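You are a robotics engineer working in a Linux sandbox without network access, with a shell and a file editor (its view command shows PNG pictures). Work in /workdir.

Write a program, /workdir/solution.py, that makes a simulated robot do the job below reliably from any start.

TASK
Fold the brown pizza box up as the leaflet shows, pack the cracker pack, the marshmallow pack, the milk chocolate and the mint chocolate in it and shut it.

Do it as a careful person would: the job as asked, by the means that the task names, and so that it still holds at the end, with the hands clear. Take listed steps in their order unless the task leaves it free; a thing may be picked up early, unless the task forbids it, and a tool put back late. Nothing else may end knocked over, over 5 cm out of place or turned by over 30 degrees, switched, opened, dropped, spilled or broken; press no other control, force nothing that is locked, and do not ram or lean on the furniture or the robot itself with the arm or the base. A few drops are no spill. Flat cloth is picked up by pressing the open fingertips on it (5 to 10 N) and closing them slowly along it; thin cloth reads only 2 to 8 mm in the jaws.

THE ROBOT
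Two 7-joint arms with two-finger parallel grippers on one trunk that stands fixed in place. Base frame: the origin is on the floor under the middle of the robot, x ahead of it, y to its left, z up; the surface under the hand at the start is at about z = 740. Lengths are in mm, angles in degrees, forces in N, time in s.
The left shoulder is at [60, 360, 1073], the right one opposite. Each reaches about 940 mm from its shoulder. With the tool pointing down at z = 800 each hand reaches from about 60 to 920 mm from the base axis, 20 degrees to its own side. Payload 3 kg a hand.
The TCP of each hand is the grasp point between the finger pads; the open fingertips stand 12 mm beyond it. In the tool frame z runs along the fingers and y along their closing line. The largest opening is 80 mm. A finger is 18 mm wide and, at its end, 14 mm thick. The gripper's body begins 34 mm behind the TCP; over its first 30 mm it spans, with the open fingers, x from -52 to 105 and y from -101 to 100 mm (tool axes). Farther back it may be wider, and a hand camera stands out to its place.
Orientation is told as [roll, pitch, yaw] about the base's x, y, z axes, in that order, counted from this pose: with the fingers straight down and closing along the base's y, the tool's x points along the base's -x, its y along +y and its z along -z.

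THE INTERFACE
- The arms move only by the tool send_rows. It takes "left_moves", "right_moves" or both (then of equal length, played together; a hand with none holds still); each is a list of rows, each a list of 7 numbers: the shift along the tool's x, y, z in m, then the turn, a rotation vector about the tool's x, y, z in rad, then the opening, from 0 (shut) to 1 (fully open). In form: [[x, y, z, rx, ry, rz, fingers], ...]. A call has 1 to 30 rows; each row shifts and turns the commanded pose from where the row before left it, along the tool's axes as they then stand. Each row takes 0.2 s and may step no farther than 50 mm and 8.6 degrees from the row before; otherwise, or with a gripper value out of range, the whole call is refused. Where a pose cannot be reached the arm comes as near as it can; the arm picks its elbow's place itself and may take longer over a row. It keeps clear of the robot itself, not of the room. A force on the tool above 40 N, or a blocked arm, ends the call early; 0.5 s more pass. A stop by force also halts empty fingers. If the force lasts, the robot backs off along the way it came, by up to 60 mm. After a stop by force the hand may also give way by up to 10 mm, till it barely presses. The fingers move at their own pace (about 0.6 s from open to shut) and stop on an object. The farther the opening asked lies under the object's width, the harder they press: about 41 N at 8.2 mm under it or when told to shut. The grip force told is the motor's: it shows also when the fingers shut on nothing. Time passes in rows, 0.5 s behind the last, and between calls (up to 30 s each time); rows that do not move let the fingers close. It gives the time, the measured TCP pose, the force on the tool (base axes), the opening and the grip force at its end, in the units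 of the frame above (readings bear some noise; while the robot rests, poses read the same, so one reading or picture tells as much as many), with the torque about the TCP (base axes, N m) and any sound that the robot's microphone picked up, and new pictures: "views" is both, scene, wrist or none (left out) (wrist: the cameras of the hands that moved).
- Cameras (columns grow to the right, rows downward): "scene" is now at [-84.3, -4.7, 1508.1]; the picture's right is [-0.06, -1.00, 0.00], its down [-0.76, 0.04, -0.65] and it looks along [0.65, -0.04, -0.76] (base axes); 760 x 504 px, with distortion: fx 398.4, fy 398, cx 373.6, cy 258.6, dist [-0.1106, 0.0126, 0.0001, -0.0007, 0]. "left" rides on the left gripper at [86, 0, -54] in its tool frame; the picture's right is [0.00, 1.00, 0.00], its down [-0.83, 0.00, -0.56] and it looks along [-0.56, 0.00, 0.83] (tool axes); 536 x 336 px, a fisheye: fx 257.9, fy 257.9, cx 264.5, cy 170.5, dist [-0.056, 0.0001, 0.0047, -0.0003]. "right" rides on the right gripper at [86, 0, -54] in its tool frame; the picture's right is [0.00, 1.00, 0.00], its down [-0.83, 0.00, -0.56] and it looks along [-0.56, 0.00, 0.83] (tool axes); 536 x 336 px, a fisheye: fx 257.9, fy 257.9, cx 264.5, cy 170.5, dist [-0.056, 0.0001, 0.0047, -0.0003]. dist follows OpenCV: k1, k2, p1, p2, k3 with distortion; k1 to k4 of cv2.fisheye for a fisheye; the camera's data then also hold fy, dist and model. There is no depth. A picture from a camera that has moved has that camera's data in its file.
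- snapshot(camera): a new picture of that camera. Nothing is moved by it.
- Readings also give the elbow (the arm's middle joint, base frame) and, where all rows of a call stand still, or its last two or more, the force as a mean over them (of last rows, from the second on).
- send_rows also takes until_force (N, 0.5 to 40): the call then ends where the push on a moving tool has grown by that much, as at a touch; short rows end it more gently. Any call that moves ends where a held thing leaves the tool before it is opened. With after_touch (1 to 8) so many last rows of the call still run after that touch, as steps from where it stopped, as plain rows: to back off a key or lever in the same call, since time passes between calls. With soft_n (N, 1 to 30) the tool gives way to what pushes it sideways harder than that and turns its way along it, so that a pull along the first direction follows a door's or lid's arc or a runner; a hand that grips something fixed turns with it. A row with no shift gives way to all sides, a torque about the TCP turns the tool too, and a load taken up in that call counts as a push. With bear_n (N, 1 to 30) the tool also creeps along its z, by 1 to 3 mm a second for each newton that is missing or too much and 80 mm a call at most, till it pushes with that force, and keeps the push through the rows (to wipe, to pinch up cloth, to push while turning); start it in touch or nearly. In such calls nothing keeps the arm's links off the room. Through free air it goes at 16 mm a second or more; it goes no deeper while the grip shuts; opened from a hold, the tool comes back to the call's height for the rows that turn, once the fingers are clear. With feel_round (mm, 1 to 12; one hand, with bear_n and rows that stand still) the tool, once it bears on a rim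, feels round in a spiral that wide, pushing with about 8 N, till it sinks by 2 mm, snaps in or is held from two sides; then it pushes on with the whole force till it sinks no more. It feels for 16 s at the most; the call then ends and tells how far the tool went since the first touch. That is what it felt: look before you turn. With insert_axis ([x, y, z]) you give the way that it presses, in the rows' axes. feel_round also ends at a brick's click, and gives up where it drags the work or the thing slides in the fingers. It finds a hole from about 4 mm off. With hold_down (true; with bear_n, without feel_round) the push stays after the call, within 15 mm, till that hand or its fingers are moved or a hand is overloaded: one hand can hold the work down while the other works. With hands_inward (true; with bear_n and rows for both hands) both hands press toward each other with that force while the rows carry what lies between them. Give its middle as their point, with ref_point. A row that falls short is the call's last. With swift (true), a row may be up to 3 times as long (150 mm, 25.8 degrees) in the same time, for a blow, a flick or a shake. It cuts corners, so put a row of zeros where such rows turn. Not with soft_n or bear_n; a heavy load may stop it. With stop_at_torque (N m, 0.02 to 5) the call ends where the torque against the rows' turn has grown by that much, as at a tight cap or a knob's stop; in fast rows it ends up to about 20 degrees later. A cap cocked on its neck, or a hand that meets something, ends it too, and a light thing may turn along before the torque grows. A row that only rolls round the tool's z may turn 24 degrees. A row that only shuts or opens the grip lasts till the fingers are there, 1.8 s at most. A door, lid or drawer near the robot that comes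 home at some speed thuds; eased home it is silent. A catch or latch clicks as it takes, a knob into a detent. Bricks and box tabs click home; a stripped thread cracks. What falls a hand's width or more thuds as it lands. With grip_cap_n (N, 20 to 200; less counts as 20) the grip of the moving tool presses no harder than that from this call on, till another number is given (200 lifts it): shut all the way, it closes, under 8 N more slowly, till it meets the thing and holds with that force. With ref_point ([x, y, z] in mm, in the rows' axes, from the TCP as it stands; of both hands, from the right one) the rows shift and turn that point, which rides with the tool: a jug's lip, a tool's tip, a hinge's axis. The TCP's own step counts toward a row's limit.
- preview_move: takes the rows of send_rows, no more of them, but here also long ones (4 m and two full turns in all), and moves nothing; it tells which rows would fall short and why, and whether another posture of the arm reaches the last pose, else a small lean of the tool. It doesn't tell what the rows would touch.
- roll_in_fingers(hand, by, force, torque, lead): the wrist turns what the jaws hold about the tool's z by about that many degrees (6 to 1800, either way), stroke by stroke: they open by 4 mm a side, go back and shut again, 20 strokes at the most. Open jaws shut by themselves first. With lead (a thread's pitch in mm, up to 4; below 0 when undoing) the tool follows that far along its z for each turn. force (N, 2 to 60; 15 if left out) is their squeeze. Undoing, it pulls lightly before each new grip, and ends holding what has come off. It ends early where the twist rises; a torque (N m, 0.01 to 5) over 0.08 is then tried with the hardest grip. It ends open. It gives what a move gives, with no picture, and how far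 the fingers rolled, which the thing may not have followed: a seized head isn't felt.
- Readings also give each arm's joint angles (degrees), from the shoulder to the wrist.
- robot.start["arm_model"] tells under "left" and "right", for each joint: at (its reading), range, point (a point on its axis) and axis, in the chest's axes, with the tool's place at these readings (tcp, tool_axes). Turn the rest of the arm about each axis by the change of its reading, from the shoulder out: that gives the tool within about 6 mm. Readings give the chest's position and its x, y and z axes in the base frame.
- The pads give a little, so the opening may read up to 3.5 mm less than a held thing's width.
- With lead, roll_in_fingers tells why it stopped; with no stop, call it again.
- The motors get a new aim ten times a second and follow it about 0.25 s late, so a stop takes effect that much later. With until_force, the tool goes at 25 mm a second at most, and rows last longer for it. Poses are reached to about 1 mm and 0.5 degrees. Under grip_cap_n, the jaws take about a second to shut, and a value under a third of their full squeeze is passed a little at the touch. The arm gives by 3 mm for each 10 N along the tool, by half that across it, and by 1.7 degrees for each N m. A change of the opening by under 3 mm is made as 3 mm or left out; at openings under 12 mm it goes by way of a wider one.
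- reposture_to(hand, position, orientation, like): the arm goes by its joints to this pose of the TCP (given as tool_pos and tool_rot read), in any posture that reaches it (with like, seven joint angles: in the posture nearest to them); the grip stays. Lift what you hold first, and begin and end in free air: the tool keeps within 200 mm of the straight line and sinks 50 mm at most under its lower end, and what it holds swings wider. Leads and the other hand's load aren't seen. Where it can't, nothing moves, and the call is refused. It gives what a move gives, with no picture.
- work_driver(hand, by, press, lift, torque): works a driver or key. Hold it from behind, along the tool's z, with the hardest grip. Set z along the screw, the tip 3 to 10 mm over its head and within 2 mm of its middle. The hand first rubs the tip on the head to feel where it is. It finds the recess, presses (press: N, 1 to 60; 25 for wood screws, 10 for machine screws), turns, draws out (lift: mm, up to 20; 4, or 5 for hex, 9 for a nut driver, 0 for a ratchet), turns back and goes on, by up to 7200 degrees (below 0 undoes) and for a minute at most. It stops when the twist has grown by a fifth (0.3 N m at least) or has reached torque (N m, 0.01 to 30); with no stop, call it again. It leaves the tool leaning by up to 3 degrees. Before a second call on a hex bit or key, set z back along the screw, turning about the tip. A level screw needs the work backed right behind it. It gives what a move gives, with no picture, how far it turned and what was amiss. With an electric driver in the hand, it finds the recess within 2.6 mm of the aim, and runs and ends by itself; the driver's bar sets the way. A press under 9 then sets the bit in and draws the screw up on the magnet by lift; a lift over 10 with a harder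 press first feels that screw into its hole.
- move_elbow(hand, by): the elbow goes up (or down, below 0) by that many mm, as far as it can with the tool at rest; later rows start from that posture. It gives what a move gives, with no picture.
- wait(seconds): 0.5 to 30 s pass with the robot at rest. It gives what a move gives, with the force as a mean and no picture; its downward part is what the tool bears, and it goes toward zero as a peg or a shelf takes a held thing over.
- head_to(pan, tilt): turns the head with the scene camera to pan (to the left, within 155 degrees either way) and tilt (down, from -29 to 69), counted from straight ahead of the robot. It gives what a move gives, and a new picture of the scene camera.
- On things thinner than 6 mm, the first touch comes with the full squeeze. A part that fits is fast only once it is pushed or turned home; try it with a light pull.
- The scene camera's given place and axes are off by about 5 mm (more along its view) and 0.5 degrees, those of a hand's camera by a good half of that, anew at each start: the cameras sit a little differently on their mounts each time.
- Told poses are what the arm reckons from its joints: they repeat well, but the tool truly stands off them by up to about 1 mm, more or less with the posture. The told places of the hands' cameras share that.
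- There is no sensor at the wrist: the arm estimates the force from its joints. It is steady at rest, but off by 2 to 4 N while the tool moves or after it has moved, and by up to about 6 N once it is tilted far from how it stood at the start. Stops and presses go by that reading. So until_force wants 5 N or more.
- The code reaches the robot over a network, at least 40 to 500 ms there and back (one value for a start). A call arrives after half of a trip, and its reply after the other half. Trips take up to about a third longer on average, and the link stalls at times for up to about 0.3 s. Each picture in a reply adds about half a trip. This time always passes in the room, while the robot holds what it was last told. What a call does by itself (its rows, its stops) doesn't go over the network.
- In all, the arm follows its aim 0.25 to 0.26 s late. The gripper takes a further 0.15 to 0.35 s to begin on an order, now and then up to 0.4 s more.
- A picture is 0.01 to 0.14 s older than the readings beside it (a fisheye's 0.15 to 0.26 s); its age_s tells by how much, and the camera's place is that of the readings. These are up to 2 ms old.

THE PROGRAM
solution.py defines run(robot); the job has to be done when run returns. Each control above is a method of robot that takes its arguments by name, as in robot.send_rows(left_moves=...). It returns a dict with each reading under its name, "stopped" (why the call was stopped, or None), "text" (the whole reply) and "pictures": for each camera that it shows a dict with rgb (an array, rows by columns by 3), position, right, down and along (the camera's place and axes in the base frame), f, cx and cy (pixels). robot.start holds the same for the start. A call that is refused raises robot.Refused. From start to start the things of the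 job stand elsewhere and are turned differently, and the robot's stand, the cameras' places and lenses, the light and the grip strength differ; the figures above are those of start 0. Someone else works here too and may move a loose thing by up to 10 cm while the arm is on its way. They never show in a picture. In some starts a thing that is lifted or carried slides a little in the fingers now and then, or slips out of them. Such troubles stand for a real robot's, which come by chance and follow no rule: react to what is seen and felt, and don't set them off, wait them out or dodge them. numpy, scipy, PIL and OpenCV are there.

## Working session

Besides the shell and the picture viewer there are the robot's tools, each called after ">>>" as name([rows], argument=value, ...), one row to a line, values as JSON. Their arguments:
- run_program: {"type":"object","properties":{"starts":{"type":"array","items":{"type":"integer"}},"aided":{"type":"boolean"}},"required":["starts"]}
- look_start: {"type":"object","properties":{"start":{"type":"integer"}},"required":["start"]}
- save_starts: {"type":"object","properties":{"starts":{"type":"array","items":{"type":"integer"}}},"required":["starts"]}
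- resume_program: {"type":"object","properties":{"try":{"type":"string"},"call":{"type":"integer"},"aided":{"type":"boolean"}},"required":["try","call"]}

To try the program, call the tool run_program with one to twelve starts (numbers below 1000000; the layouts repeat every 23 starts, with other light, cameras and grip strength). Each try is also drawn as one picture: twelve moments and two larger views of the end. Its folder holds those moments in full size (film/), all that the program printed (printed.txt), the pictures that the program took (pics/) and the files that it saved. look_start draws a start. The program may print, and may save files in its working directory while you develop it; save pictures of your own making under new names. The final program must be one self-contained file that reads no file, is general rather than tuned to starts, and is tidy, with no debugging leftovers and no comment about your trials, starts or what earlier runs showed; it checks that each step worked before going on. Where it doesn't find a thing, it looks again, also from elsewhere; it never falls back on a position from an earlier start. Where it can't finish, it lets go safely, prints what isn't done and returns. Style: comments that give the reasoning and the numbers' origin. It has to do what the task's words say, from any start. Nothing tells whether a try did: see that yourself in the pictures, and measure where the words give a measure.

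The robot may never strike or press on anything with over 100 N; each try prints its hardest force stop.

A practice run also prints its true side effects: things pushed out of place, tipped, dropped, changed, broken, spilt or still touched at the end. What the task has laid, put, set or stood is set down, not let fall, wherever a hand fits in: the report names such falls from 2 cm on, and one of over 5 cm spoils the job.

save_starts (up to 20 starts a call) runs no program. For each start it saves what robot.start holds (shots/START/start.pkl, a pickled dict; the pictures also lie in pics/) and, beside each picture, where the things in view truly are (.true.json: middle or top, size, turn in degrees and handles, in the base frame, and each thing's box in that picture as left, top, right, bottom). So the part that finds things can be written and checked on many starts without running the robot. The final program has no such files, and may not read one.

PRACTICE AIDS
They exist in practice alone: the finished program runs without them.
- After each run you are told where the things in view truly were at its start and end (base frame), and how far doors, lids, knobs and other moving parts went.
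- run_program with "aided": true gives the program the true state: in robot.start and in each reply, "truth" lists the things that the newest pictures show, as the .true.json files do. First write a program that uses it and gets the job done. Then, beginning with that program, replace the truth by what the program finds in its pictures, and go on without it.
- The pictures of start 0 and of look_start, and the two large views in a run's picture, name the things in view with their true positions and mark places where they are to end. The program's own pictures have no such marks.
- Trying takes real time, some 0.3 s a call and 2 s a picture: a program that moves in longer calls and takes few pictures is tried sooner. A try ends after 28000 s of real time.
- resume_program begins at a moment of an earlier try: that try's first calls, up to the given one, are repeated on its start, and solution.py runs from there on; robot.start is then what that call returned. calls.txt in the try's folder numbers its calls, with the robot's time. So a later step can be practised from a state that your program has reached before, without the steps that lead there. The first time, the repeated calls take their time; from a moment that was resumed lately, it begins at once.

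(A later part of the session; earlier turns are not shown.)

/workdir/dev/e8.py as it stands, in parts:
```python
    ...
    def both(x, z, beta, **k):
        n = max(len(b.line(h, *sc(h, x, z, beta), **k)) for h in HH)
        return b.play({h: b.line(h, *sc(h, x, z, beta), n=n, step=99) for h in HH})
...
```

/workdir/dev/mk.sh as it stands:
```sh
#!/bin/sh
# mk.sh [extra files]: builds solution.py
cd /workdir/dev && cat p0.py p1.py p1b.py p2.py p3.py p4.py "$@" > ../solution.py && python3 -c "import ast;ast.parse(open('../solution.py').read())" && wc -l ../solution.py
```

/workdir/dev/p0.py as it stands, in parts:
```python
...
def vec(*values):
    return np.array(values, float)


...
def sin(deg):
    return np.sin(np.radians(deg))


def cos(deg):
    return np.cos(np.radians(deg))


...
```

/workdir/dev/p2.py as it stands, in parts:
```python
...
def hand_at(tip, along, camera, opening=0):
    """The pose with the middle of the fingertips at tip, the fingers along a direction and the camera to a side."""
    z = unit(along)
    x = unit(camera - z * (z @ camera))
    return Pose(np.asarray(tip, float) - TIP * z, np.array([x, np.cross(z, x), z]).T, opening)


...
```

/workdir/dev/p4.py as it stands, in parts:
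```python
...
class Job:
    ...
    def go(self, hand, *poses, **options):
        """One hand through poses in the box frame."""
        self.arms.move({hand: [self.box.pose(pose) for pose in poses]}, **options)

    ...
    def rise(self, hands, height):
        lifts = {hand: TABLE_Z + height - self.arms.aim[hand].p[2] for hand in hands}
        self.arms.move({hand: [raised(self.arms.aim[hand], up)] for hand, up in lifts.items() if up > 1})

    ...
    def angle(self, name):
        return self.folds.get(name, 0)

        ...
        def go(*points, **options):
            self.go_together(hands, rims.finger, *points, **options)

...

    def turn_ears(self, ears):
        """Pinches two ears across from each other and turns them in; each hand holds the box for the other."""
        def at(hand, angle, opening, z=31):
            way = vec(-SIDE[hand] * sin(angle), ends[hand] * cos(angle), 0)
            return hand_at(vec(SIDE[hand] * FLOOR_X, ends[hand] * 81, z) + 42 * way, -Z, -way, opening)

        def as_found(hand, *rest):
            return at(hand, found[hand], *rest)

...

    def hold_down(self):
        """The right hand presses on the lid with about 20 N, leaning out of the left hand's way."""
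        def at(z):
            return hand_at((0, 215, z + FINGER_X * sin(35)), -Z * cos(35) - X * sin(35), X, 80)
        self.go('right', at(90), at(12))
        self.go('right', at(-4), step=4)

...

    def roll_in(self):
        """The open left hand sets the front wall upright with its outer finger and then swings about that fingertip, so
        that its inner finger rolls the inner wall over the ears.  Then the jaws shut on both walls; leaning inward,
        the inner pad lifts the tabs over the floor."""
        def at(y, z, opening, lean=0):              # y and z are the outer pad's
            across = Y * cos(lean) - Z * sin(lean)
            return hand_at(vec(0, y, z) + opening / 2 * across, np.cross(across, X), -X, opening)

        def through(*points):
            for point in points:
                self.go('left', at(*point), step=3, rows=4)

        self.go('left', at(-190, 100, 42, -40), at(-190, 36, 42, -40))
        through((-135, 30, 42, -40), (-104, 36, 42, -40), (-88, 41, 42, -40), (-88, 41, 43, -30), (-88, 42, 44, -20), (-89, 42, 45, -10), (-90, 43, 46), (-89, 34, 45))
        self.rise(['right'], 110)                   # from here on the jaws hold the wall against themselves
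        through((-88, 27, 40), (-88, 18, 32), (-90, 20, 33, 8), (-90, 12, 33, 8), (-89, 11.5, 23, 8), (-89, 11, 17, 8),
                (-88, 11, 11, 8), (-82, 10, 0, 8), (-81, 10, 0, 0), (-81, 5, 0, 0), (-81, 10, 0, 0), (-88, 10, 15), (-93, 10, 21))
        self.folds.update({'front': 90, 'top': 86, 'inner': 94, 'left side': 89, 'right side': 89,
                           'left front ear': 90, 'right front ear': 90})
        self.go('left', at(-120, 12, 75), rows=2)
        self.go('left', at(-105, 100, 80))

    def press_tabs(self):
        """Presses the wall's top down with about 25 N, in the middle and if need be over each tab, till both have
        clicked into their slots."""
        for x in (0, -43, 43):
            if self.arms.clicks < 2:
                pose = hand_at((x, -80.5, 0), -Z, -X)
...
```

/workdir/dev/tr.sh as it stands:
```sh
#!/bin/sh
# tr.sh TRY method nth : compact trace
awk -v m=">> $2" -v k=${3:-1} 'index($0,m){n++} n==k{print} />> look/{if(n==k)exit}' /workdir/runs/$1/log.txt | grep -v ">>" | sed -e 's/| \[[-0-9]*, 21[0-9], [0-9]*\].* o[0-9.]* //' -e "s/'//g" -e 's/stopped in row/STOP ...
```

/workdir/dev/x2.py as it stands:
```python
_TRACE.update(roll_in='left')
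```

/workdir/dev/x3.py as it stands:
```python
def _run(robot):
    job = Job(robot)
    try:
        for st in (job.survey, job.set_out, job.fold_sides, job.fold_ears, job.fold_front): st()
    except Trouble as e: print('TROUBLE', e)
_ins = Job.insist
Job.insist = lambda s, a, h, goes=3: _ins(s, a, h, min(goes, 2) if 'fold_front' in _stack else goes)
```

>>> run_program(starts=[17,7,15,18], aided=true)

```text
start 17: the program ran to its end; ended at 373 s after 224 calls; force stops 2, the hardest at 46 N; side effects: none; picture: runs/052_start17/film.png
truly, at the start (base frame, mm): brown pizza box middle [447.0, -141.0, 741.0], turned -92.0 degrees; cracker pack middle [753.0, 64.0, 751.0], turned 23.0 degrees; brown pizza box inside top [449.0, -141.0, 743.0], turned -92.0 degrees; marshmallow pack middle [484.0, 157.0, 752.0], turned -56.0 degrees; milk chocolate middle [607.0, 43.0, 748.0], turned -151.0 degrees; mint chocolate middle [442.0, 52.0, 748.0], turned -12.0 degrees; brown pizza box right side middle [443.0, -244.0, 741.0], turned to 0.0 degrees (shut 90.0, open 0.0); brown pizza box right back ear middle [550.0, -248.0, 741.0], turned to 0.0 degrees (shut 90.0, open 0.0); brown pizza box back wall middle [555.0, -145.0, 741.0], turned to -0.0 degrees (shut 90.0, open 0.0); brown pizza box right front ear middle [333.0, -239.0, 741.0], turned to -0.0 degrees (shut 90.0, open 0.0); brown pizza box front wall middle [339.0, -136.0, 741.0], turned to -0.0 degrees (shut 90.0, open 0.0); brown pizza box right lid wing middle [657.0, -243.0, 741.0], turned to 0.0 degrees (shut 90.0, open 0.0); brown pizza box wall top middle [311.0, -135.0, 741.0], turned to -0.0 degrees (shut 90.0, open 0.0); brown pizza box left side middle [451.0,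 -38.0, 741.0], turned to 0.0 degrees (shut 90.0, open 0.0); brown pizza box lid middle [658.0, -150.0, 741.0], turned to 0.0 degrees (shut 90.0, open 0.0); brown pizza box inner wall middle [285.0, -134.0, 741.0], turned to -0.0 degrees (shut 90.0, open 0.0)
truly, at the end (base frame, mm): brown pizza box middle [495.0, -101.0, 741.0], turned -89.0 degrees; cracker pack middle [754.0, 124.0, 751.0], turned 22.0 degrees; brown pizza box inside top [497.0, -101.0, 743.0], turned -89.0 degrees; marshmallow pack middle [484.0, 157.0, 752.0], turned -56.0 degrees; milk chocolate middle [610.0, 92.0, 748.0], turned -151.0 degrees; mint chocolate middle [580.0, 190.0, 748.0], turned -12.0 degrees; brown pizza box left side middle [495.0, -22.0, 766.0], turned to 89.1 degrees (shut 90.0, open 0.0); brown pizza box right side middle [496.0, -181.0, 766.0], turned to 89.1 degrees (shut 90.0, open 0.0); brown pizza box left back ear middle [577.0, -48.0, 766.0], turned to 86.7 degrees (shut 90.0, open 0.0); brown pizza box right back ear middle [580.0, -153.0, 766.0], turned to 83.5 degrees (shut 90.0, open 0.0); brown pizza box wall top middle [414.0, -102.0, 790.0], turned to 87.8 degrees (shut 90.0, open 0.0); brown pizza box inner wall middle [418.0, -102.0, 766.0], turned to 91.4 degrees (shut 90.0, open 0.0); brown pizza box back wall middle [604.0, -100.0, 742.0], turned to 0.0 degrees (shut 90.0, open 0.0); brown pizza box front wall middle [411.0, -102.0, 766.0], turned to 89.4 degrees (shut 90.0, open 0.0); brown pizza box right lid wing middle [711.0, -192.0, 742.0], turned to 0.1 degrees (shut 90.0, open 0.0); brown pizza box left lid wing middle [709.0, -6.0, 742.0], turned to 0.8 degrees (shut 90.0, open 0.0)
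truly, parts that move: brown pizza box right side turns from 90 (shut) to 0 (open) degrees: 0 at the start, 0 to 138.2 on the way, 89.1 at the end; brown pizza box right back ear turns from 90 (shut) to 0 (open) degrees: 0 at the start, -5.3 to 148.1 on the way, 83.5 at the end; brown pizza box back wall turns from 90 (shut) to 0 (open) degrees: -0 at the start, -1.2 to 1 on the way, 0 at the end; brown pizza box right front ear turns from 90 (shut) to 0 (open) degrees: -0 at the start, -5.1 to 125 on the way, 89.6 at the end; brown pizza box front wall turns from 90 (shut) to 0 (open) degrees: -0 at the start, -0 to 93.2 on the way, 89.4 at the end; brown pizza box right lid wing turns from 90 (shut) to 0 (open) degrees: 0 at the start, 0 to 0.7 on the way, 0.1 at the end; brown pizza box wall top turns from 90 (shut) to 0 (open) degrees: -0 at the start, -0 to 97.6 on the way, 87.8 at the end; brown pizza box left side turns from 90 (shut) to 0 (open) degrees: 0 at the start, 0 to 140 on the way, 89.1 at the end
survey 13 t19; set_out 79 t125; 103 ['push_over'] stopped in row 7 (right hand): the force on the tool passed 
fold_sides 112 t202; fold_ears 146 t268; 181 ['roll_in'] stopped in row 4 (left hand): the force on the tool passed i
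fold_front 224 t372;

start 7: the program ran to its end; ended at 378 s after 225 calls; force stops 2, the hardest at 46 N; side effects: none; picture: runs/052_start7/film.png
truly, at the start (base frame, mm): brown pizza box middle [477.0, -105.0, 741.0], turned -115.0 degrees; cracker pack middle [626.0, 87.0, 751.0], turned 32.0 degrees; brown pizza box inside top [478.0, -106.0, 743.0], turned -115.0 degrees; marshmallow pack middle [813.0, -53.0, 752.0], turned -144.0 degrees; milk chocolate middle [682.0, 214.0, 748.0], turned 166.0 degrees; mint chocolate middle [564.0, 139.0, 748.0], turned -133.0 degrees; brown pizza box right back ear middle [530.0, -244.0, 741.0], turned to 0.0 degrees (shut 90.0, open 0.0); brown pizza box right side middle [432.0, -198.0, 741.0], turned to 0.0 degrees (shut 90.0, open 0.0); brown pizza box back wall middle [574.0, -152.0, 741.0], turned to -0.0 degrees (shut 90.0, open 0.0); brown pizza box right lid wing middle [630.0, -281.0, 741.0], turned to 0.0 degrees (shut 90.0, open 0.0); brown pizza box lid middle [668.0, -196.0, 741.0], turned to 0.0 degrees (shut 90.0, open 0.0); brown pizza box right front ear middle [333.0, -151.0, 741.0], turned to -0.0 degrees (shut 90.0, open 0.0); brown pizza box left front ear middle [422.0, 35.0, 741.0], turned to -0.0 degrees (shut 90.0, open 0.0); brown pizza box left back ear middle [618.0, -58.0, 741.0], turned to 0.0 degrees (shut 90.0, open 0.0); brown pizza box left side middle [521.0, -12.0, 741.0], turned to 0.0 degrees (shut 90.0, open 0.0); brown pizza box left lid wing middle [710.0, -113.0, 741.0], turned to 0.0 degrees (shut 90.0, open 0.0)
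truly, at the end (base frame, mm): brown pizza box middle [446.0, -34.0, 741.0], turned -90.0 degrees; cracker pack middle [797.0, 159.0, 751.0], turned 32.0 degrees; brown pizza box inside top [448.0, -34.0, 743.0], turned -90.0 degrees; marshmallow pack middle [655.0, 141.0, 752.0], turned -175.0 degrees; milk chocolate middle [686.0, 230.0, 748.0], turned 167.0 degrees; mint chocolate middle [564.0, 139.0, 748.0], turned -133.0 degrees; brown pizza box left side middle [446.0, 46.0, 766.0], turned to 88.8 degrees (shut 90.0, open 0.0); brown pizza box right side middle [446.0, -113.0, 766.0], turned to 88.8 degrees (shut 90.0, open 0.0); brown pizza box left back ear middle [528.0, 18.0, 766.0], turned to 86.7 degrees (shut 90.0, open 0.0); brown pizza box right back ear middle [529.0, -87.0, 766.0], turned to 84.0 degrees (shut 90.0, open 0.0); brown pizza box wall top middle [365.0, -33.0, 790.0], turned to 80.1 degrees (shut 90.0, open 0.0); brown pizza box inner wall middle [369.0, -33.0, 767.0], turned to 98.9 degrees (shut 90.0, open 0.0); brown pizza box back wall middle [554.0, -34.0, 742.0], turned to 0.0 degrees (shut 90.0, open 0.0); brown pizza box front wall middle [362.0, -33.0, 766.0], turned to 89.5 degrees (shut 90.0, open 0.0); brown pizza box left lid wing middle [661.0, 58.0, 742.0], turned to 0.1 degrees (shut 90.0, open 0.0); brown pizza box right lid wing middle [660.0, -128.0, 742.0], turned to 0.1 degrees (shut 90.0, open 0.0)
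truly, parts that move: brown pizza box right back ear turns from 90 (shut) to 0 (open) degrees: 0 at the start, -8.9 to 148.4 on the way, 84 at the end; brown pizza box right side turns from 90 (shut) to 0 (open) degrees: 0 at the start, 0 to 140.4 on the way, 88.8 at the end; brown pizza box back wall turns from 90 (shut) to 0 (open) degrees: -0 at the start, -1.1 to 3.1 on the way, 0 at the end; brown pizza box right lid wing turns from 90 (shut) to 0 (open) degrees: 0 at the start, 0 to 0.1 on the way, 0.1 at the end; brown pizza box lid turns from 90 (shut) to 0 (open) degrees: 0 at the start, 0 to 1.4 on the way, -0 at the end; brown pizza box right front ear turns from 90 (shut) to 0 (open) degrees: -0 at the start, -8.6 to 125 on the way, 89.6 at the end; brown pizza box left front ear turns from 90 (shut) to 0 (open) degrees: -0 at the start, -7.5 to 124.7 on the way, 89.6 at the end; brown pizza box left back ear turns from 90 (shut) to 0 (open) degrees: 0 at the start, -7.8 to 147.9 on the way, 86.7 at the end
survey 13 t19; 70 ['carry'] stopped in row 1 (right hand): the force on the tool passed 
set_out 82 t130; fold_sides 114 t207; fold_ears 148 t273; 183 ['roll_in'] stopped in row 4 (left hand): the force on the tool passed i
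201 ['roll_in'] stopped in row 4 (left hand): the held thing left the tool; 
fold_front 225 t377;

start 15: the program ran to its end; ended at 418 s after 209 calls; force stops 0; side effects: none; picture: runs/052_start15/film.png
truly, at the start (base frame, mm): brown pizza box middle [518.0, -94.0, 741.0], turned -110.0 degrees; cracker pack middle [852.0, 61.0, 751.0], turned 169.0 degrees; brown pizza box inside top [520.0, -95.0, 743.0], turned -110.0 degrees; marshmallow pack middle [705.0, 227.0, 752.0], turned -7.0 degrees; milk chocolate middle [610.0, 123.0, 748.0], turned -18.0 degrees; mint chocolate middle [694.0, 71.0, 748.0], turned 69.0 degrees; brown pizza box left front ear middle [450.0, 40.0, 741.0], turned to -0.0 degrees (shut 90.0, open 0.0); brown pizza box left side middle [553.0, 3.0, 741.0], turned to 0.0 degrees (shut 90.0, open 0.0); brown pizza box right back ear middle [584.0, -228.0, 741.0], turned to 0.0 degrees (shut 90.0, open 0.0); brown pizza box right side middle [483.0, -191.0, 741.0], turned to 0.0 degrees (shut 90.0, open 0.0); brown pizza box back wall middle [620.0, -131.0, 741.0], turned to -0.0 degrees (shut 90.0, open 0.0); brown pizza box right lid wing middle [688.0, -255.0, 741.0], turned to 0.0 degrees (shut 90.0, open 0.0); brown pizza box right front ear middle [379.0, -154.0, 741.0], turned to -0.0 degrees (shut 90.0, open 0.0); brown pizza box left back ear middle [654.0, -35.0, 741.0], turned to 0.0 degrees (shut 90.0, open 0.0); brown pizza box front wall middle [416.0, -57.0, 741.0], turned to -0.0 degrees (shut 90.0, open 0.0); brown pizza box wall top middle [391.0, -48.0, 741.0], turned to -0.0 degrees (shut 90.0, open 0.0)
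truly, at the end (base frame, mm): brown pizza box middle [496.0, -110.0, 742.0], turned -84.0 degrees; cracker pack middle [803.0, 180.0, 751.0], turned -101.0 degrees; brown pizza box inside top [497.0, -110.0, 743.0], turned -84.0 degrees; marshmallow pack middle [705.0, 227.0, 752.0], turned -7.0 degrees; milk chocolate middle [610.0, 123.0, 748.0], turned -18.0 degrees; mint chocolate middle [700.0, 126.0, 748.0], turned 70.0 degrees; brown pizza box left side middle [487.0, -32.0, 766.0], turned to 89.1 degrees (shut 90.0, open 0.0); brown pizza box right side middle [505.0, -189.0, 766.0], turned to 89.1 degrees (shut 90.0, open 0.0); brown pizza box left back ear middle [571.0, -49.0, 766.0], turned to 87.1 degrees (shut 90.0, open 0.0); brown pizza box right back ear middle [585.0, -153.0, 766.0], turned to 84.0 degrees (shut 90.0, open 0.0); brown pizza box wall top middle [415.0, -120.0, 790.0], turned to 87.5 degrees (shut 90.0, open 0.0); brown pizza box inner wall middle [419.0, -119.0, 766.0], turned to 91.6 degrees (shut 90.0, open 0.0); brown pizza box back wall middle [603.0, -98.0, 742.0], turned to -0.0 degrees (shut 90.0, open 0.0); brown pizza box front wall middle [412.0, -120.0, 766.0], turned to 89.4 degrees (shut 90.0, open 0.0); brown pizza box left lid wing middle [698.0, 6.0, 742.0], turned to 0.1 degrees (shut 90.0, open 0.0); brown pizza box right lid wing middle [719.0, -179.0, 742.0], turned to 0.2 degrees (shut 90.0, open 0.0)
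truly, parts that move: brown pizza box left front ear turns from 90 (shut) to 0 (open) degrees: -0 at the start, -7.6 to 123.7 on the way, 89.6 at the end; brown pizza box left side turns from 90 (shut) to 0 (open) degrees: 0 at the start, 0 to 139.9 on the way, 89.1 at the end; brown pizza box right back ear turns from 90 (shut) to 0 (open) degrees: 0 at the start, -7.8 to 147.9 on the way, 84 at the end; brown pizza box right side turns from 90 (shut) to 0 (open) degrees: 0 at the start, 0 to 139.8 on the way, 89.1 at the end; brown pizza box back wall turns from 90 (shut) to 0 (open) degrees: -0 at the start, -1.1 to 0.9 on the way, -0 at the end; brown pizza box right lid wing turns from 90 (shut) to 0 (open) degrees: 0 at the start, 0 to 0.2 on the way, 0.2 at the end; brown pizza box right front ear turns from 90 (shut) to 0 (open) degrees: -0 at the start, -7.5 to 124 on the way, 89.6 at the end; brown pizza box left back ear turns from 90 (shut) to 0 (open) degrees: 0 at the start, -7.8 to 148.5 on the way, 87.1 at the end
survey 13 t22; set_out 64 t120; fold_sides 97 t208; fold_ears 131 t284; 182 ['roll_in'] stopped in row 3 (left hand): the held thing left the tool; 
fold_front 209 t416;

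start 18: the program ran to its end; ended at 380 s after 226 calls; force stops 1, the hardest at 43 N; side effects: none; picture: runs/052_start18/film.png
truly, at the start (base frame, mm): brown pizza box middle [520.0, -98.0, 741.0], turned -119.0 degrees; cracker pack middle [846.0, -132.0, 751.0], turned 85.0 degrees; brown pizza box inside top [522.0, -99.0, 743.0], turned -119.0 degrees; marshmallow pack middle [788.0, 68.0, 752.0], turned 109.0 degrees; milk chocolate middle [681.0, 112.0, 748.0], turned -134.0 degrees; mint chocolate middle [764.0, 191.0, 748.0], turned 143.0 degrees; brown pizza box right back ear middle [564.0, -240.0, 741.0], turned to 0.0 degrees (shut 90.0, open 0.0); brown pizza box right side middle [470.0, -188.0, 741.0], turned to 0.0 degrees (shut 90.0, open 0.0); brown pizza box back wall middle [615.0, -151.0, 741.0], turned to -0.0 degrees (shut 90.0, open 0.0); brown pizza box right lid wing middle [662.0, -284.0, 741.0], turned to 0.0 degrees (shut 90.0, open 0.0); brown pizza box right front ear middle [374.0, -134.0, 741.0], turned to -0.0 degrees (shut 90.0, open 0.0); brown pizza box lid middle [705.0, -201.0, 741.0], turned to 0.0 degrees (shut 90.0, open 0.0); brown pizza box front wall middle [426.0, -45.0, 741.0], turned to -0.0 degrees (shut 90.0, open 0.0); brown pizza box left front ear middle [474.0, 46.0, 741.0], turned to -0.0 degrees (shut 90.0, open 0.0); brown pizza box left back ear middle [664.0, -60.0, 741.0], turned to 0.0 degrees (shut 90.0, open 0.0); brown pizza box left side middle [571.0, -8.0, 741.0], turned to 0.0 degrees (shut 90.0, open 0.0)
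truly, at the end (base frame, mm): brown pizza box middle [477.0, -72.0, 742.0], turned -89.0 degrees; cracker pack middle [673.0, 204.0, 751.0], turned 48.0 degrees; brown pizza box inside top [479.0, -72.0, 743.0], turned -89.0 degrees; marshmallow pack middle [779.0, 99.0, 752.0], turned 79.0 degrees; milk chocolate middle [668.0, 101.0, 748.0], turned -121.0 degrees; mint chocolate middle [764.0, 191.0, 748.0], turned 143.0 degrees; brown pizza box right side middle [478.0, -152.0, 766.0], turned to 89.1 degrees (shut 90.0, open 0.0); brown pizza box left side middle [475.0, 7.0, 766.0], turned to 89.1 degrees (shut 90.0, open 0.0); brown pizza box right back ear middle [562.0, -123.0, 766.0], turned to 83.4 degrees (shut 90.0, open 0.0); brown pizza box left back ear middle [558.0, -18.0, 766.0], turned to 86.6 degrees (shut 90.0, open 0.0); brown pizza box wall top middle [396.0, -74.0, 790.0], turned to 86.5 degrees (shut 90.0, open 0.0); brown pizza box inner wall middle [400.0, -74.0, 766.0], turned to 92.6 degrees (shut 90.0, open 0.0); brown pizza box back wall middle [585.0, -70.0, 742.0], turned to -0.0 degrees (shut 90.0, open 0.0); brown pizza box front wall middle [393.0, -74.0, 766.0], turned to 89.4 degrees (shut 90.0, open 0.0); brown pizza box right lid wing middle [693.0, -161.0, 742.0], turned to 0.0 degrees (shut 90.0, open 0.0); brown pizza box left lid wing middle [689.0, 25.0, 742.0], turned to 0.3 degrees (shut 90.0, open 0.0)
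truly, parts that move: brown pizza box right back ear turns from 90 (shut) to 0 (open) degrees: 0 at the start, -11.1 to 148.1 on the way, 83.4 at the end; brown pizza box right side turns from 90 (shut) to 0 (open) degrees: 0 at the start, 0 to 141.4 on the way, 89.1 at the end; brown pizza box back wall turns from 90 (shut) to 0 (open) degrees: -0 at the start, -1.1 to 2.1 on the way, -0 at the end; brown pizza box right lid wing turns from 90 (shut) to 0 (open) degrees: 0 at the start, 0 to 0.7 on the way, 0 at the end; brown pizza box right front ear turns from 90 (shut) to 0 (open) degrees: -0 at the start, -10.8 to 124.5 on the way, 89.6 at the end; brown pizza box lid turns from 90 (shut) to 0 (open) degrees: 0 at the start, 0 to 0.1 on the way, 0 at the end; brown pizza box front wall turns from 90 (shut) to 0 (open) degrees: -0 at the start, -0 to 92.5 on the way, 89.4 at the end; brown pizza box left front ear turns from 90 (shut) to 0 (open) degrees: -0 at the start, -6.7 to 123.8 on the way, 89.6 at the end
survey 13 t18; set_out 81 t131; fold_sides 112 t206; fold_ears 146 t272; 181 ['roll_in'] stopped in row 4 (left hand): the force on the tool passed i
199 ['roll_in'] stopped in row 3 (left hand): the held thing left the tool; 
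fold_front 226 t379;
```

```bash
cd /workdir && for s in 17 15; do echo == $s; dev/tr.sh 052_start$s roll_in | cut -c1-150; done; for s in 7 18; do echo == $s; dev/tr.sh 052_start$s roll_in | cut -c1-150 | sed -n '8,13p;20,27p'; done
```

```text
== 17

164 t317 L7 | [1,-182,58] F[-1,0,3] o41.8   {rfe:72,fw:46,wt:47,lfe:73} ([-1,1,2],0)
166 t322 L19 | [0,-127,52] F[-2,-1,6] o42.0   {rfe:77,fw:56,wt:68,iw:4,lfe:78} ([-1,1,1],0)
168 t325 L11 | [0,-96,58] F[-1,-2,3] o41.6   {rfe:99,fw:86,wt:54,iw:2,lfe:98} ([-1,1,1],0)
170 t327 L6 | [1,-81,63] F[-1,-1,3] o41.6   {rfe:106,fw:92,wt:53,iw:2,lfe:104} ([-1,1,1],0)
172 t328 L4 | [1,-77,63] F[1,-2,6] o41.8   {rfe:109,fw:93,wt:59,iw:5,lfe:107} ([-1,1,1],0)
174 t330 L4 | [1,-74,63] F[-2,-6,9] o44.0   {rfe:111,fw:93,wt:65,iw:10,lfe:110} ([-1,1,1],0)
176 t331 L4 | [1,-72,63] F[-6,-9,17] o43.8   {rfe:112,fw:92,wt:67,iw:16,lfe:111} ([-1,1,1],0)
178 t333 L4 | [2,-70,64] F[-7,-13,25] o43.8   {rfe:112,fw:92,wt:67,iw:24,lfe:111} ([-1,2,1],0)
180 t334 L4 | [2,-67,62] F[-1,0,3] o46.6 STOP 4 (left force on the tool passed its limit a  {rfe:95,fw:89,wt:76,iw:19,lfe:95} ([-1,4,1],0)
182 t336 L5R5 | [1,-68,47] F[-1,0,6] o43.6   {rfe:90,fw:88,wt:97,iw:25,lfe:90} ([-1,4,1],0)
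184 t337 R3 | [1,-68,47] F[-1,0,5] o43.6   {rs:90,rfe:90,fw:88,wt:97,ls:90,iw:24,lfe:90} ([-1,4,1],0)
186 t339 L4 | [1,-69,40] F[-1,0,5] o39.6   {rs:90,rfe:90,fw:88,wt:98,ls:90,iw:34,lfe:90} ([-1,2,1],0)
188 t340 L4 | [1,-73,31] F[-1,3,5] o32.1   {rs:90,rfe:90,fw:88,wt:98,ls:90,iw:49,lfe:90} ([-1,-1,1],0)
190 t342 L4 | [0,-74,29] F[-2,-2,4] o32.8   {rs:90,rfe:90,fw:89,wt:97,ls:90,iw:53,lfe:90} ([-1,-3,1],0)
192 t343 L4 | [1,-73,21] F[-3,-1,3] o33.0   {rs:90,rfe:90,fw:89,wt:97,ls:90,iw:56,lfe:90} ([-1,-3,1],0)
194 t345 L4 | [0,-77,21] F[-2,-1,2] o27.5   {rs:90,rfe:90,fw:89,wt:94,ls:90,iw:65,lfe:90} ([-1,-5,3],1)
196 t347 L4 | [0,-81,21] F[-1,-1,1] o20.5   {rs:88,rfe:90,fw:89,wt:76,ls:88,iw:93,lfe:90} ([-1,-5,3],1)
198 t349 L4 | [0,-83,21] F[-1,0,0] o13.0   {rs:88,rfe:90,fw:90,wt:70,ls:88,iw:108,lfe:90} ([-2,-3,3],1)
200 t351 L4 | [0,-82,22] F[-3,-1,3] o10.6   {rs:89,rfe:90,fw:90,wt:75,ls:89,iw:105,lfe:90} ([-1,-2,3],1)
202 t352 L4 | [0,-83,21] F[-2,0,1] o9.2   {rs:89,rfe:90,fw:90,wt:75,ls:89,iw:106,lfe:90} ([-2,-2,3],0)
204 t354 L4 | [0,-82,19] F[-4,-2,5] o9.2   {rs:89,rfe:90,fw:90,wt:75,ls:89,iw:105,lfe:90} ([-2,-2,1],0)
206 t356 L4 | [0,-83,21] F[-2,0,0] o9.2   {rs:89,rfe:90,fw:90,wt:75,ls:89,iw:105,lfe:90} ([-2,-2,3],0)
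208 t357 L4 | [0,-83,21] F[-2,0,0] o15.2   {rs:89,rfe:90,fw:90,wt:76,ls:89,iw:103,lfe:90} ([-2,-3,1],0)
210 t359 L4 | [0,-84,21] F[-1,1,1] o21.1   {rs:89,rfe:90,fw:90,wt:76,ls:89,iw:103,lfe:90} ([-2,-3,1],0)
212 t361 L2 | [0,-85,23] F[-2,1,2] o74.6   {rs:89,rfe:90,fw:90,wt:76,ls:89,iw:103,lfe:90} ([-2,-3,1],0)
214 t362 L3 | [0,-67,111] F[0,0,1] o79.6   {rs:89,rfe:90,fw:90,wt:76,ls:89,iw:103,lfe:90} ([-2,-3,1],0)
216 t364 L3 | [0,-82,67] F[-2,-1,1] o0.0 
217 t366 L7 | [0,-81,63] F[-8,-1,25] o0.0  heard:click,click
218 t367 L2 | [0,-82,111] F[-2,-1,1] o0.0 
== 15

149 t340 L7 | [2,-182,60] F[-1,-1,1] o41.7   {rfe:72,fw:45,wt:47,lfe:73} ([-1,3,2],0)
151 t345 L19 | [1,-127,54] F[-4,-1,3] o41.7   {rfe:77,fw:55,wt:66,lfe:77,iw:3} ([-1,3,1],0)
153 t349 L11 | [1,-96,59] F[1,-1,0] o41.3   {rfe:95,fw:83,wt:54,lfe:94,iw:3} ([-1,3,1],0)
155 t352 L6 | [1,-80,64] F[-1,-1,1] o41.7   {rfe:104,fw:91,wt:52,lfe:102,iw:2} ([-1,3,1],0)
157 t354 L4 | [2,-76,64] F[-4,-2,4] o41.7   {rfe:107,fw:92,wt:60,lfe:106,iw:4} ([-1,3,1],0)
159 t356 L4 | [2,-74,65] F[-2,-7,9] o44.1   {rfe:108,fw:92,wt:62,lfe:107,iw:11} ([-1,3,1],0)
161 t358 L4 | [2,-72,64] F[-7,-9,15] o43.7   {rfe:109,fw:92,wt:67,lfe:109,iw:16} ([-1,3,1],0)
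163 t361 L4 | [2,-70,62] F[-3,-8,13] o45.2   {rfe:110,fw:91,wt:76,lfe:110,iw:17} ([-1,3,1],0)
165 t363 L4 | [2,-70,59] F[-7,-11,29] o44.9   {rfe:110,fw:91,wt:71,lfe:109,iw:30} ([0,2,1],0)
167 t365 R3 | [3,-68,56] F[-3,-7,21] o45.6   {rs:91,rfe:109,fw:91,wt:73,ls:91,lfe:109,iw:33} ([0,2,1],0)
169 t367 L4 | [3,-67,52] F[-2,-3,30] o39.4   {rs:92,rfe:106,fw:91,wt:69,ls:92,lfe:106,iw:44} ([0,1,1],0)
171 t370 L4 | [1,-72,30] F[0,1,2] o30.8   {rs:90,rfe:90,fw:90,wt:97,ls:90,lfe:90,iw:50} ([-1,-2,1],0)
173 t372 L4 | [1,-72,30] F[2,0,1] o30.8   {rs:90,rfe:90,fw:90,wt:97,ls:90,lfe:90,iw:54} ([-1,-1,2],0)
175 t375 L4 | [2,-72,21] F[0,1,2] o33.1   {rs:90,rfe:90,fw:89,wt:96,ls:90,lfe:90,iw:56} ([-1,-2,2],0)
177 t378 L4 | [2,-76,21] F[-1,1,2] o24.6   {rs:89,rfe:90,fw:89,wt:86,ls:89,lfe:90,iw:77} ([-1,-1,3],1)
179 t381 L4 | [1,-79,22] F[-2,1,3] o18.3   {rs:88,rfe:90,fw:89,wt:74,ls:88,lfe:90,iw:97} ([-2,-1,3],1)
181 t383 L4 | [1,-80,22] F[-1,1,2] o10.9 STOP 3 (left held thing left the tool; the comman  {rs:88,rfe:90,fw:90,wt:70,ls:88,lfe:90,iw:108} ([-1,0,1],0
183 t386 L5R5 | [0,-81,22] F[0,0,0] o11.7   {rs:88,rfe:90,fw:90,wt:73,ls:88,lfe:90,iw:107} ([-2,0,2],0)
185 t388 L4 | [0,-80,23] F[1,1,2] o10.5   {rs:88,rfe:90,fw:90,wt:73,ls:88,lfe:90,iw:108} ([-2,0,2],0)
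187 t391 L4 | [0,-82,22] F[0,0,0] o9.0   {rs:88,rfe:90,fw:90,wt:71,ls:88,lfe:90,iw:109} ([-2,0,2],0)
189 t393 L4 | [1,-82,21] F[-3,-1,8] o9.0   {rs:88,rfe:90,fw:90,wt:72,ls:88,lfe:90,iw:109} ([-1,0,2],0)
191 t395 L4 | [0,-81,22] F[-1,0,1] o9.4   {rs:88,rfe:90,fw:90,wt:72,ls:88,lfe:90,iw:108} ([-2,0,2],0)
193 t398 L4 | [0,-81,22] F[0,0,0] o15.2   {rs:88,rfe:90,fw:90,wt:74,ls:88,lfe:90,iw:105} ([-3,-1,2],0)
195 t400 L4 | [0,-83,22] F[-1,0,1] o21.1   {rs:88,rfe:90,fw:90,wt:74,ls:88,lfe:90,iw:105} ([-3,-1,2],0)
197 t402 L2 | [0,-83,24] F[-1,-1,2] o75.3   {rs:88,rfe:90,fw:90,wt:74,ls:88,lfe:90,iw:105} ([-3,-1,2],0)
199 t404 L3 | [0,-66,112] F[-2,-2,3] o80.0   {rs:88,rfe:90,fw:90,wt:74,ls:88,lfe:90,iw:105} ([-3,-1,2],0)
201 t406 L3 | [0,-82,68] F[2,-1,2] o0.0 
202 t409 L7 | [0,-80,63] F[-6,-2,25] o0.0  heard:click,click
203 t410 L2 | [-1,-81,112] F[-2,0,0] o0.0 
== 7
178 t337 L4 | [0,-73,64] F[-5,-7,15] o43.6   {rfe:108,fw:92,lfe:108,wt:60,iw:23} ([-2,4,1],0)
180 t339 L4 | [0,-71,64] F[-6,-10,28] o44.4   {rfe:107,fw:92,lfe:107,wt:55,iw:36} ([-2,4,1],0)
182 t340 L4 | [0,-70,63] F[1,1,6] o46.8 STOP 4 (left force on the tool passed its limit at  {rfe:94,fw:88,lfe:94,wt:69,iw:27} ([-1,6,1],0)
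184 t342 L5R5 | [1,-67,49] F[0,0,6] o43.6   {rfe:94,fw:91,lfe:94,wt:89,iw:30} ([-1,6,1],0)
186 t343 R3 | [1,-67,48] F[2,0,5] o43.6   {rs:89,rfe:90,ls:89,fw:89,lfe:91,wt:90,iw:30} ([-1,6,1],0)
188 t345 L4 | [1,-68,42] F[1,0,7] o39.6   {rs:90,rfe:90,ls:90,fw:88,lfe:90,wt:97,iw:36} ([-1,6,1],0)
202 t358 L4R4 | [0,-80,22] F[1,1,5] o12.0  heard:click,click  {rs:89,rfe:90,ls:89,fw:90,lfe:90,wt:80,iw:100} ([-1,0,1],0)
204 t360 L4 | [0,-81,22] F[1,1,6] o10.8   {rs:89,rfe:90,ls:89,fw:90,lfe:90,wt:80,iw:100} ([-1,-1,1],0)
206 t362 L4 | [0,-81,22] F[1,1,2] o9.2   {rs:89,rfe:90,ls:89,fw:90,lfe:90,wt:80,iw:100} ([-2,0,2],0)
208 t364 L4 | [0,-81,21] F[-3,-1,16] o9.2   {rs:89,rfe:90,ls:89,fw:90,lfe:90,wt:80,iw:100} ([-1,0,1],0)
210 t365 L4 | [0,-81,21] F[1,1,2] o9.2   {rs:89,rfe:90,ls:89,fw:90,lfe:90,wt:80,iw:100} ([-1,0,2],0)
212 t367 L4 | [0,-81,22] F[1,0,1] o15.2   {rs:89,rfe:90,ls:89,fw:90,lfe:90,wt:80,iw:99} ([-1,0,1],0)
214 t369 L4 | [0,-83,22] F[1,0,2] o21.2   {rs:89,rfe:90,ls:89,fw:90,lfe:90,wt:80,iw:99} ([-1,0,1],0)
216 t371 L2 | [1,-83,23] F[1,0,2] o75.2   {rs:89,rfe:90,ls:89,fw:90,lfe:90,wt:80,iw:99} ([-1,0,1],0)
== 18
176 t336 L4 | [1,-72,63] F[-5,-8,13] o43.7   {rfe:107,fw:92,wt:56,lfe:107,iw:28} ([0,2,1],0)
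178 t337 L4 | [1,-71,64] F[-6,-13,23] o45.1   {rfe:106,fw:92,wt:51,lfe:106,iw:41} ([0,2,1],0)
180 t339 L4 | [2,-69,61] F[0,0,3] o46.8 STOP 4 (left force on the tool passed its limit at  {rfe:93,fw:88,wt:64,lfe:93,iw:35} ([0,4,1],0)
182 t341 L5R5 | [1,-68,47] F[1,1,4] o43.7   {rfe:91,fw:88,wt:82,lfe:91,iw:39} ([0,4,1],0)
184 t342 R3 | [1,-68,47] F[0,0,3] o43.7   {rs:88,rfe:90,fw:87,ls:88,wt:83,lfe:90,iw:39} ([0,3,1],0)
186 t343 L4 | [0,-68,40] F[1,0,3] o39.8   {rs:89,rfe:89,fw:87,ls:89,wt:90,lfe:89,iw:41} ([0,2,1],0)
200 t356 L5R5 | [0,-80,21] F[0,0,1] o11.8   {rs:88,rfe:90,fw:90,ls:88,wt:73,lfe:90,iw:107} ([0,0,2],0)
202 t358 L4 | [1,-80,22] F[0,-1,3] o10.4   {rs:88,rfe:90,fw:90,ls:88,wt:73,lfe:90,iw:107} ([1,0,2],1)
204 t360 L4 | [0,-81,22] F[-2,0,-1] o9.0   {rs:88,rfe:90,fw:90,ls:88,wt:72,lfe:90,iw:109} ([0,0,2],0)
206 t361 L4 | [0,-81,21] F[-6,-1,11] o9.0   {rs:88,rfe:90,fw:90,ls:88,wt:72,lfe:90,iw:108} ([0,0,1],0)
208 t362 L4 | [0,-81,21] F[-2,1,0] o9.0   {rs:88,rfe:90,fw:90,ls:88,wt:72,lfe:90,iw:108} ([0,0,2],0)
210 t364 L4 | [0,-81,21] F[-2,1,0] o15.1   {rs:88,rfe:90,fw:90,ls:88,wt:73,lfe:90,iw:106} ([0,0,2],0)
212 t366 L4 | [0,-83,21] F[-1,2,1] o21.0   {rs:88,rfe:90,fw:90,ls:88,wt:73,lfe:90,iw:106} ([0,0,2],0)
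214 t368 L2 | [0,-83,24] F[0,1,-1] o75.0   {rs:88,rfe:90,fw:90,ls:88,wt:73,lfe:90,iw:106} ([0,0,2],0)
```

```bash
cd /workdir && python3 - <<'E'
p4=open('dev/p4.py').read()
old=open('dev/p4_049.py').read()
a=p4.index("    def turn_ears(self, ears):"); b=p4.index("    def hold_down(self):")
p4=p4[:a]+old[old.index("    def turn_ears(self, ears):"):old.index("    def hold_down(self):")]+p4[b:]
a=p4.index("    def roll_in(self):"); b=p4.index("        self.folds.update({'front': 90")
p4=p4[:a]+'''    def roll_in(self):
        """The open left hand rolls the inner wall over the ears with its inner finger, while its outer finger backs
        the front wall; then the jaws shut on both."""
        def at(y, z, opening, lean=0):              # y and z are the outer pad's
            across = Y * cos(lean) - Z * sin(lean)
            return hand_at(vec(0, y, z) + opening / 2 * across, np.cross(across, X), -X, opening)

        def through(*points):
            for point in points:
                self.go('left', at(*point), step=3, rows=4)

        if self.angle('inner') < 30:
            # The inner wall has to press the ears down, and so draw the sides upright, before the front wall
            # is upright: else that gets between the sides and blocks them.
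            self.go('left', at(-189, 125, 40), at(-189, 80, 40), at(-130, 80, 40))
            through((-118, 74, 40), (-110.5, 57.5, 38, -8), (-103, 41, 36, -15), (-89, 39, 38, -15), (-89, 41, 45, -5))
        else:                                       # it has been in before, and now hangs over the ears like a hook
            self.go('left', at(-170, 100, 42, -40), at(-150, 28, 42, -40))
            through((-104, 36, 42, -40), (-88, 41, 42, -40), (-88, 42, 44, -20), (-90, 43, 46))
        through((-89, 34, 45))
        self.rise(['right'], 110)                   # from here on the jaws hold the wall against themselves
        # Leaning inward, the inner pad lifts the tabs over the floor.
        through((-88, 27, 40), (-88, 18, 32), (-90, 20, 33, 8), (-90, 12, 33, 8), (-89, 11.5, 23, 8), (-89, 11, 17, 8),
                (-88, 11, 11, 8), (-82, 11, 0, 8))
        # Sliding down as the grip eases, it drags them into the mouths of their slots.
        through((-81, 11, 0), (-81, 5, 0), (-86, 3, 10), (-88, 7, 15), (-93, 10, 21))
'''+p4[b:]
open('dev/p4.py','w').write(p4)
E
dev/mk.sh hook.py x2.py x3.py
```

```text
1804 ../solution.py
```

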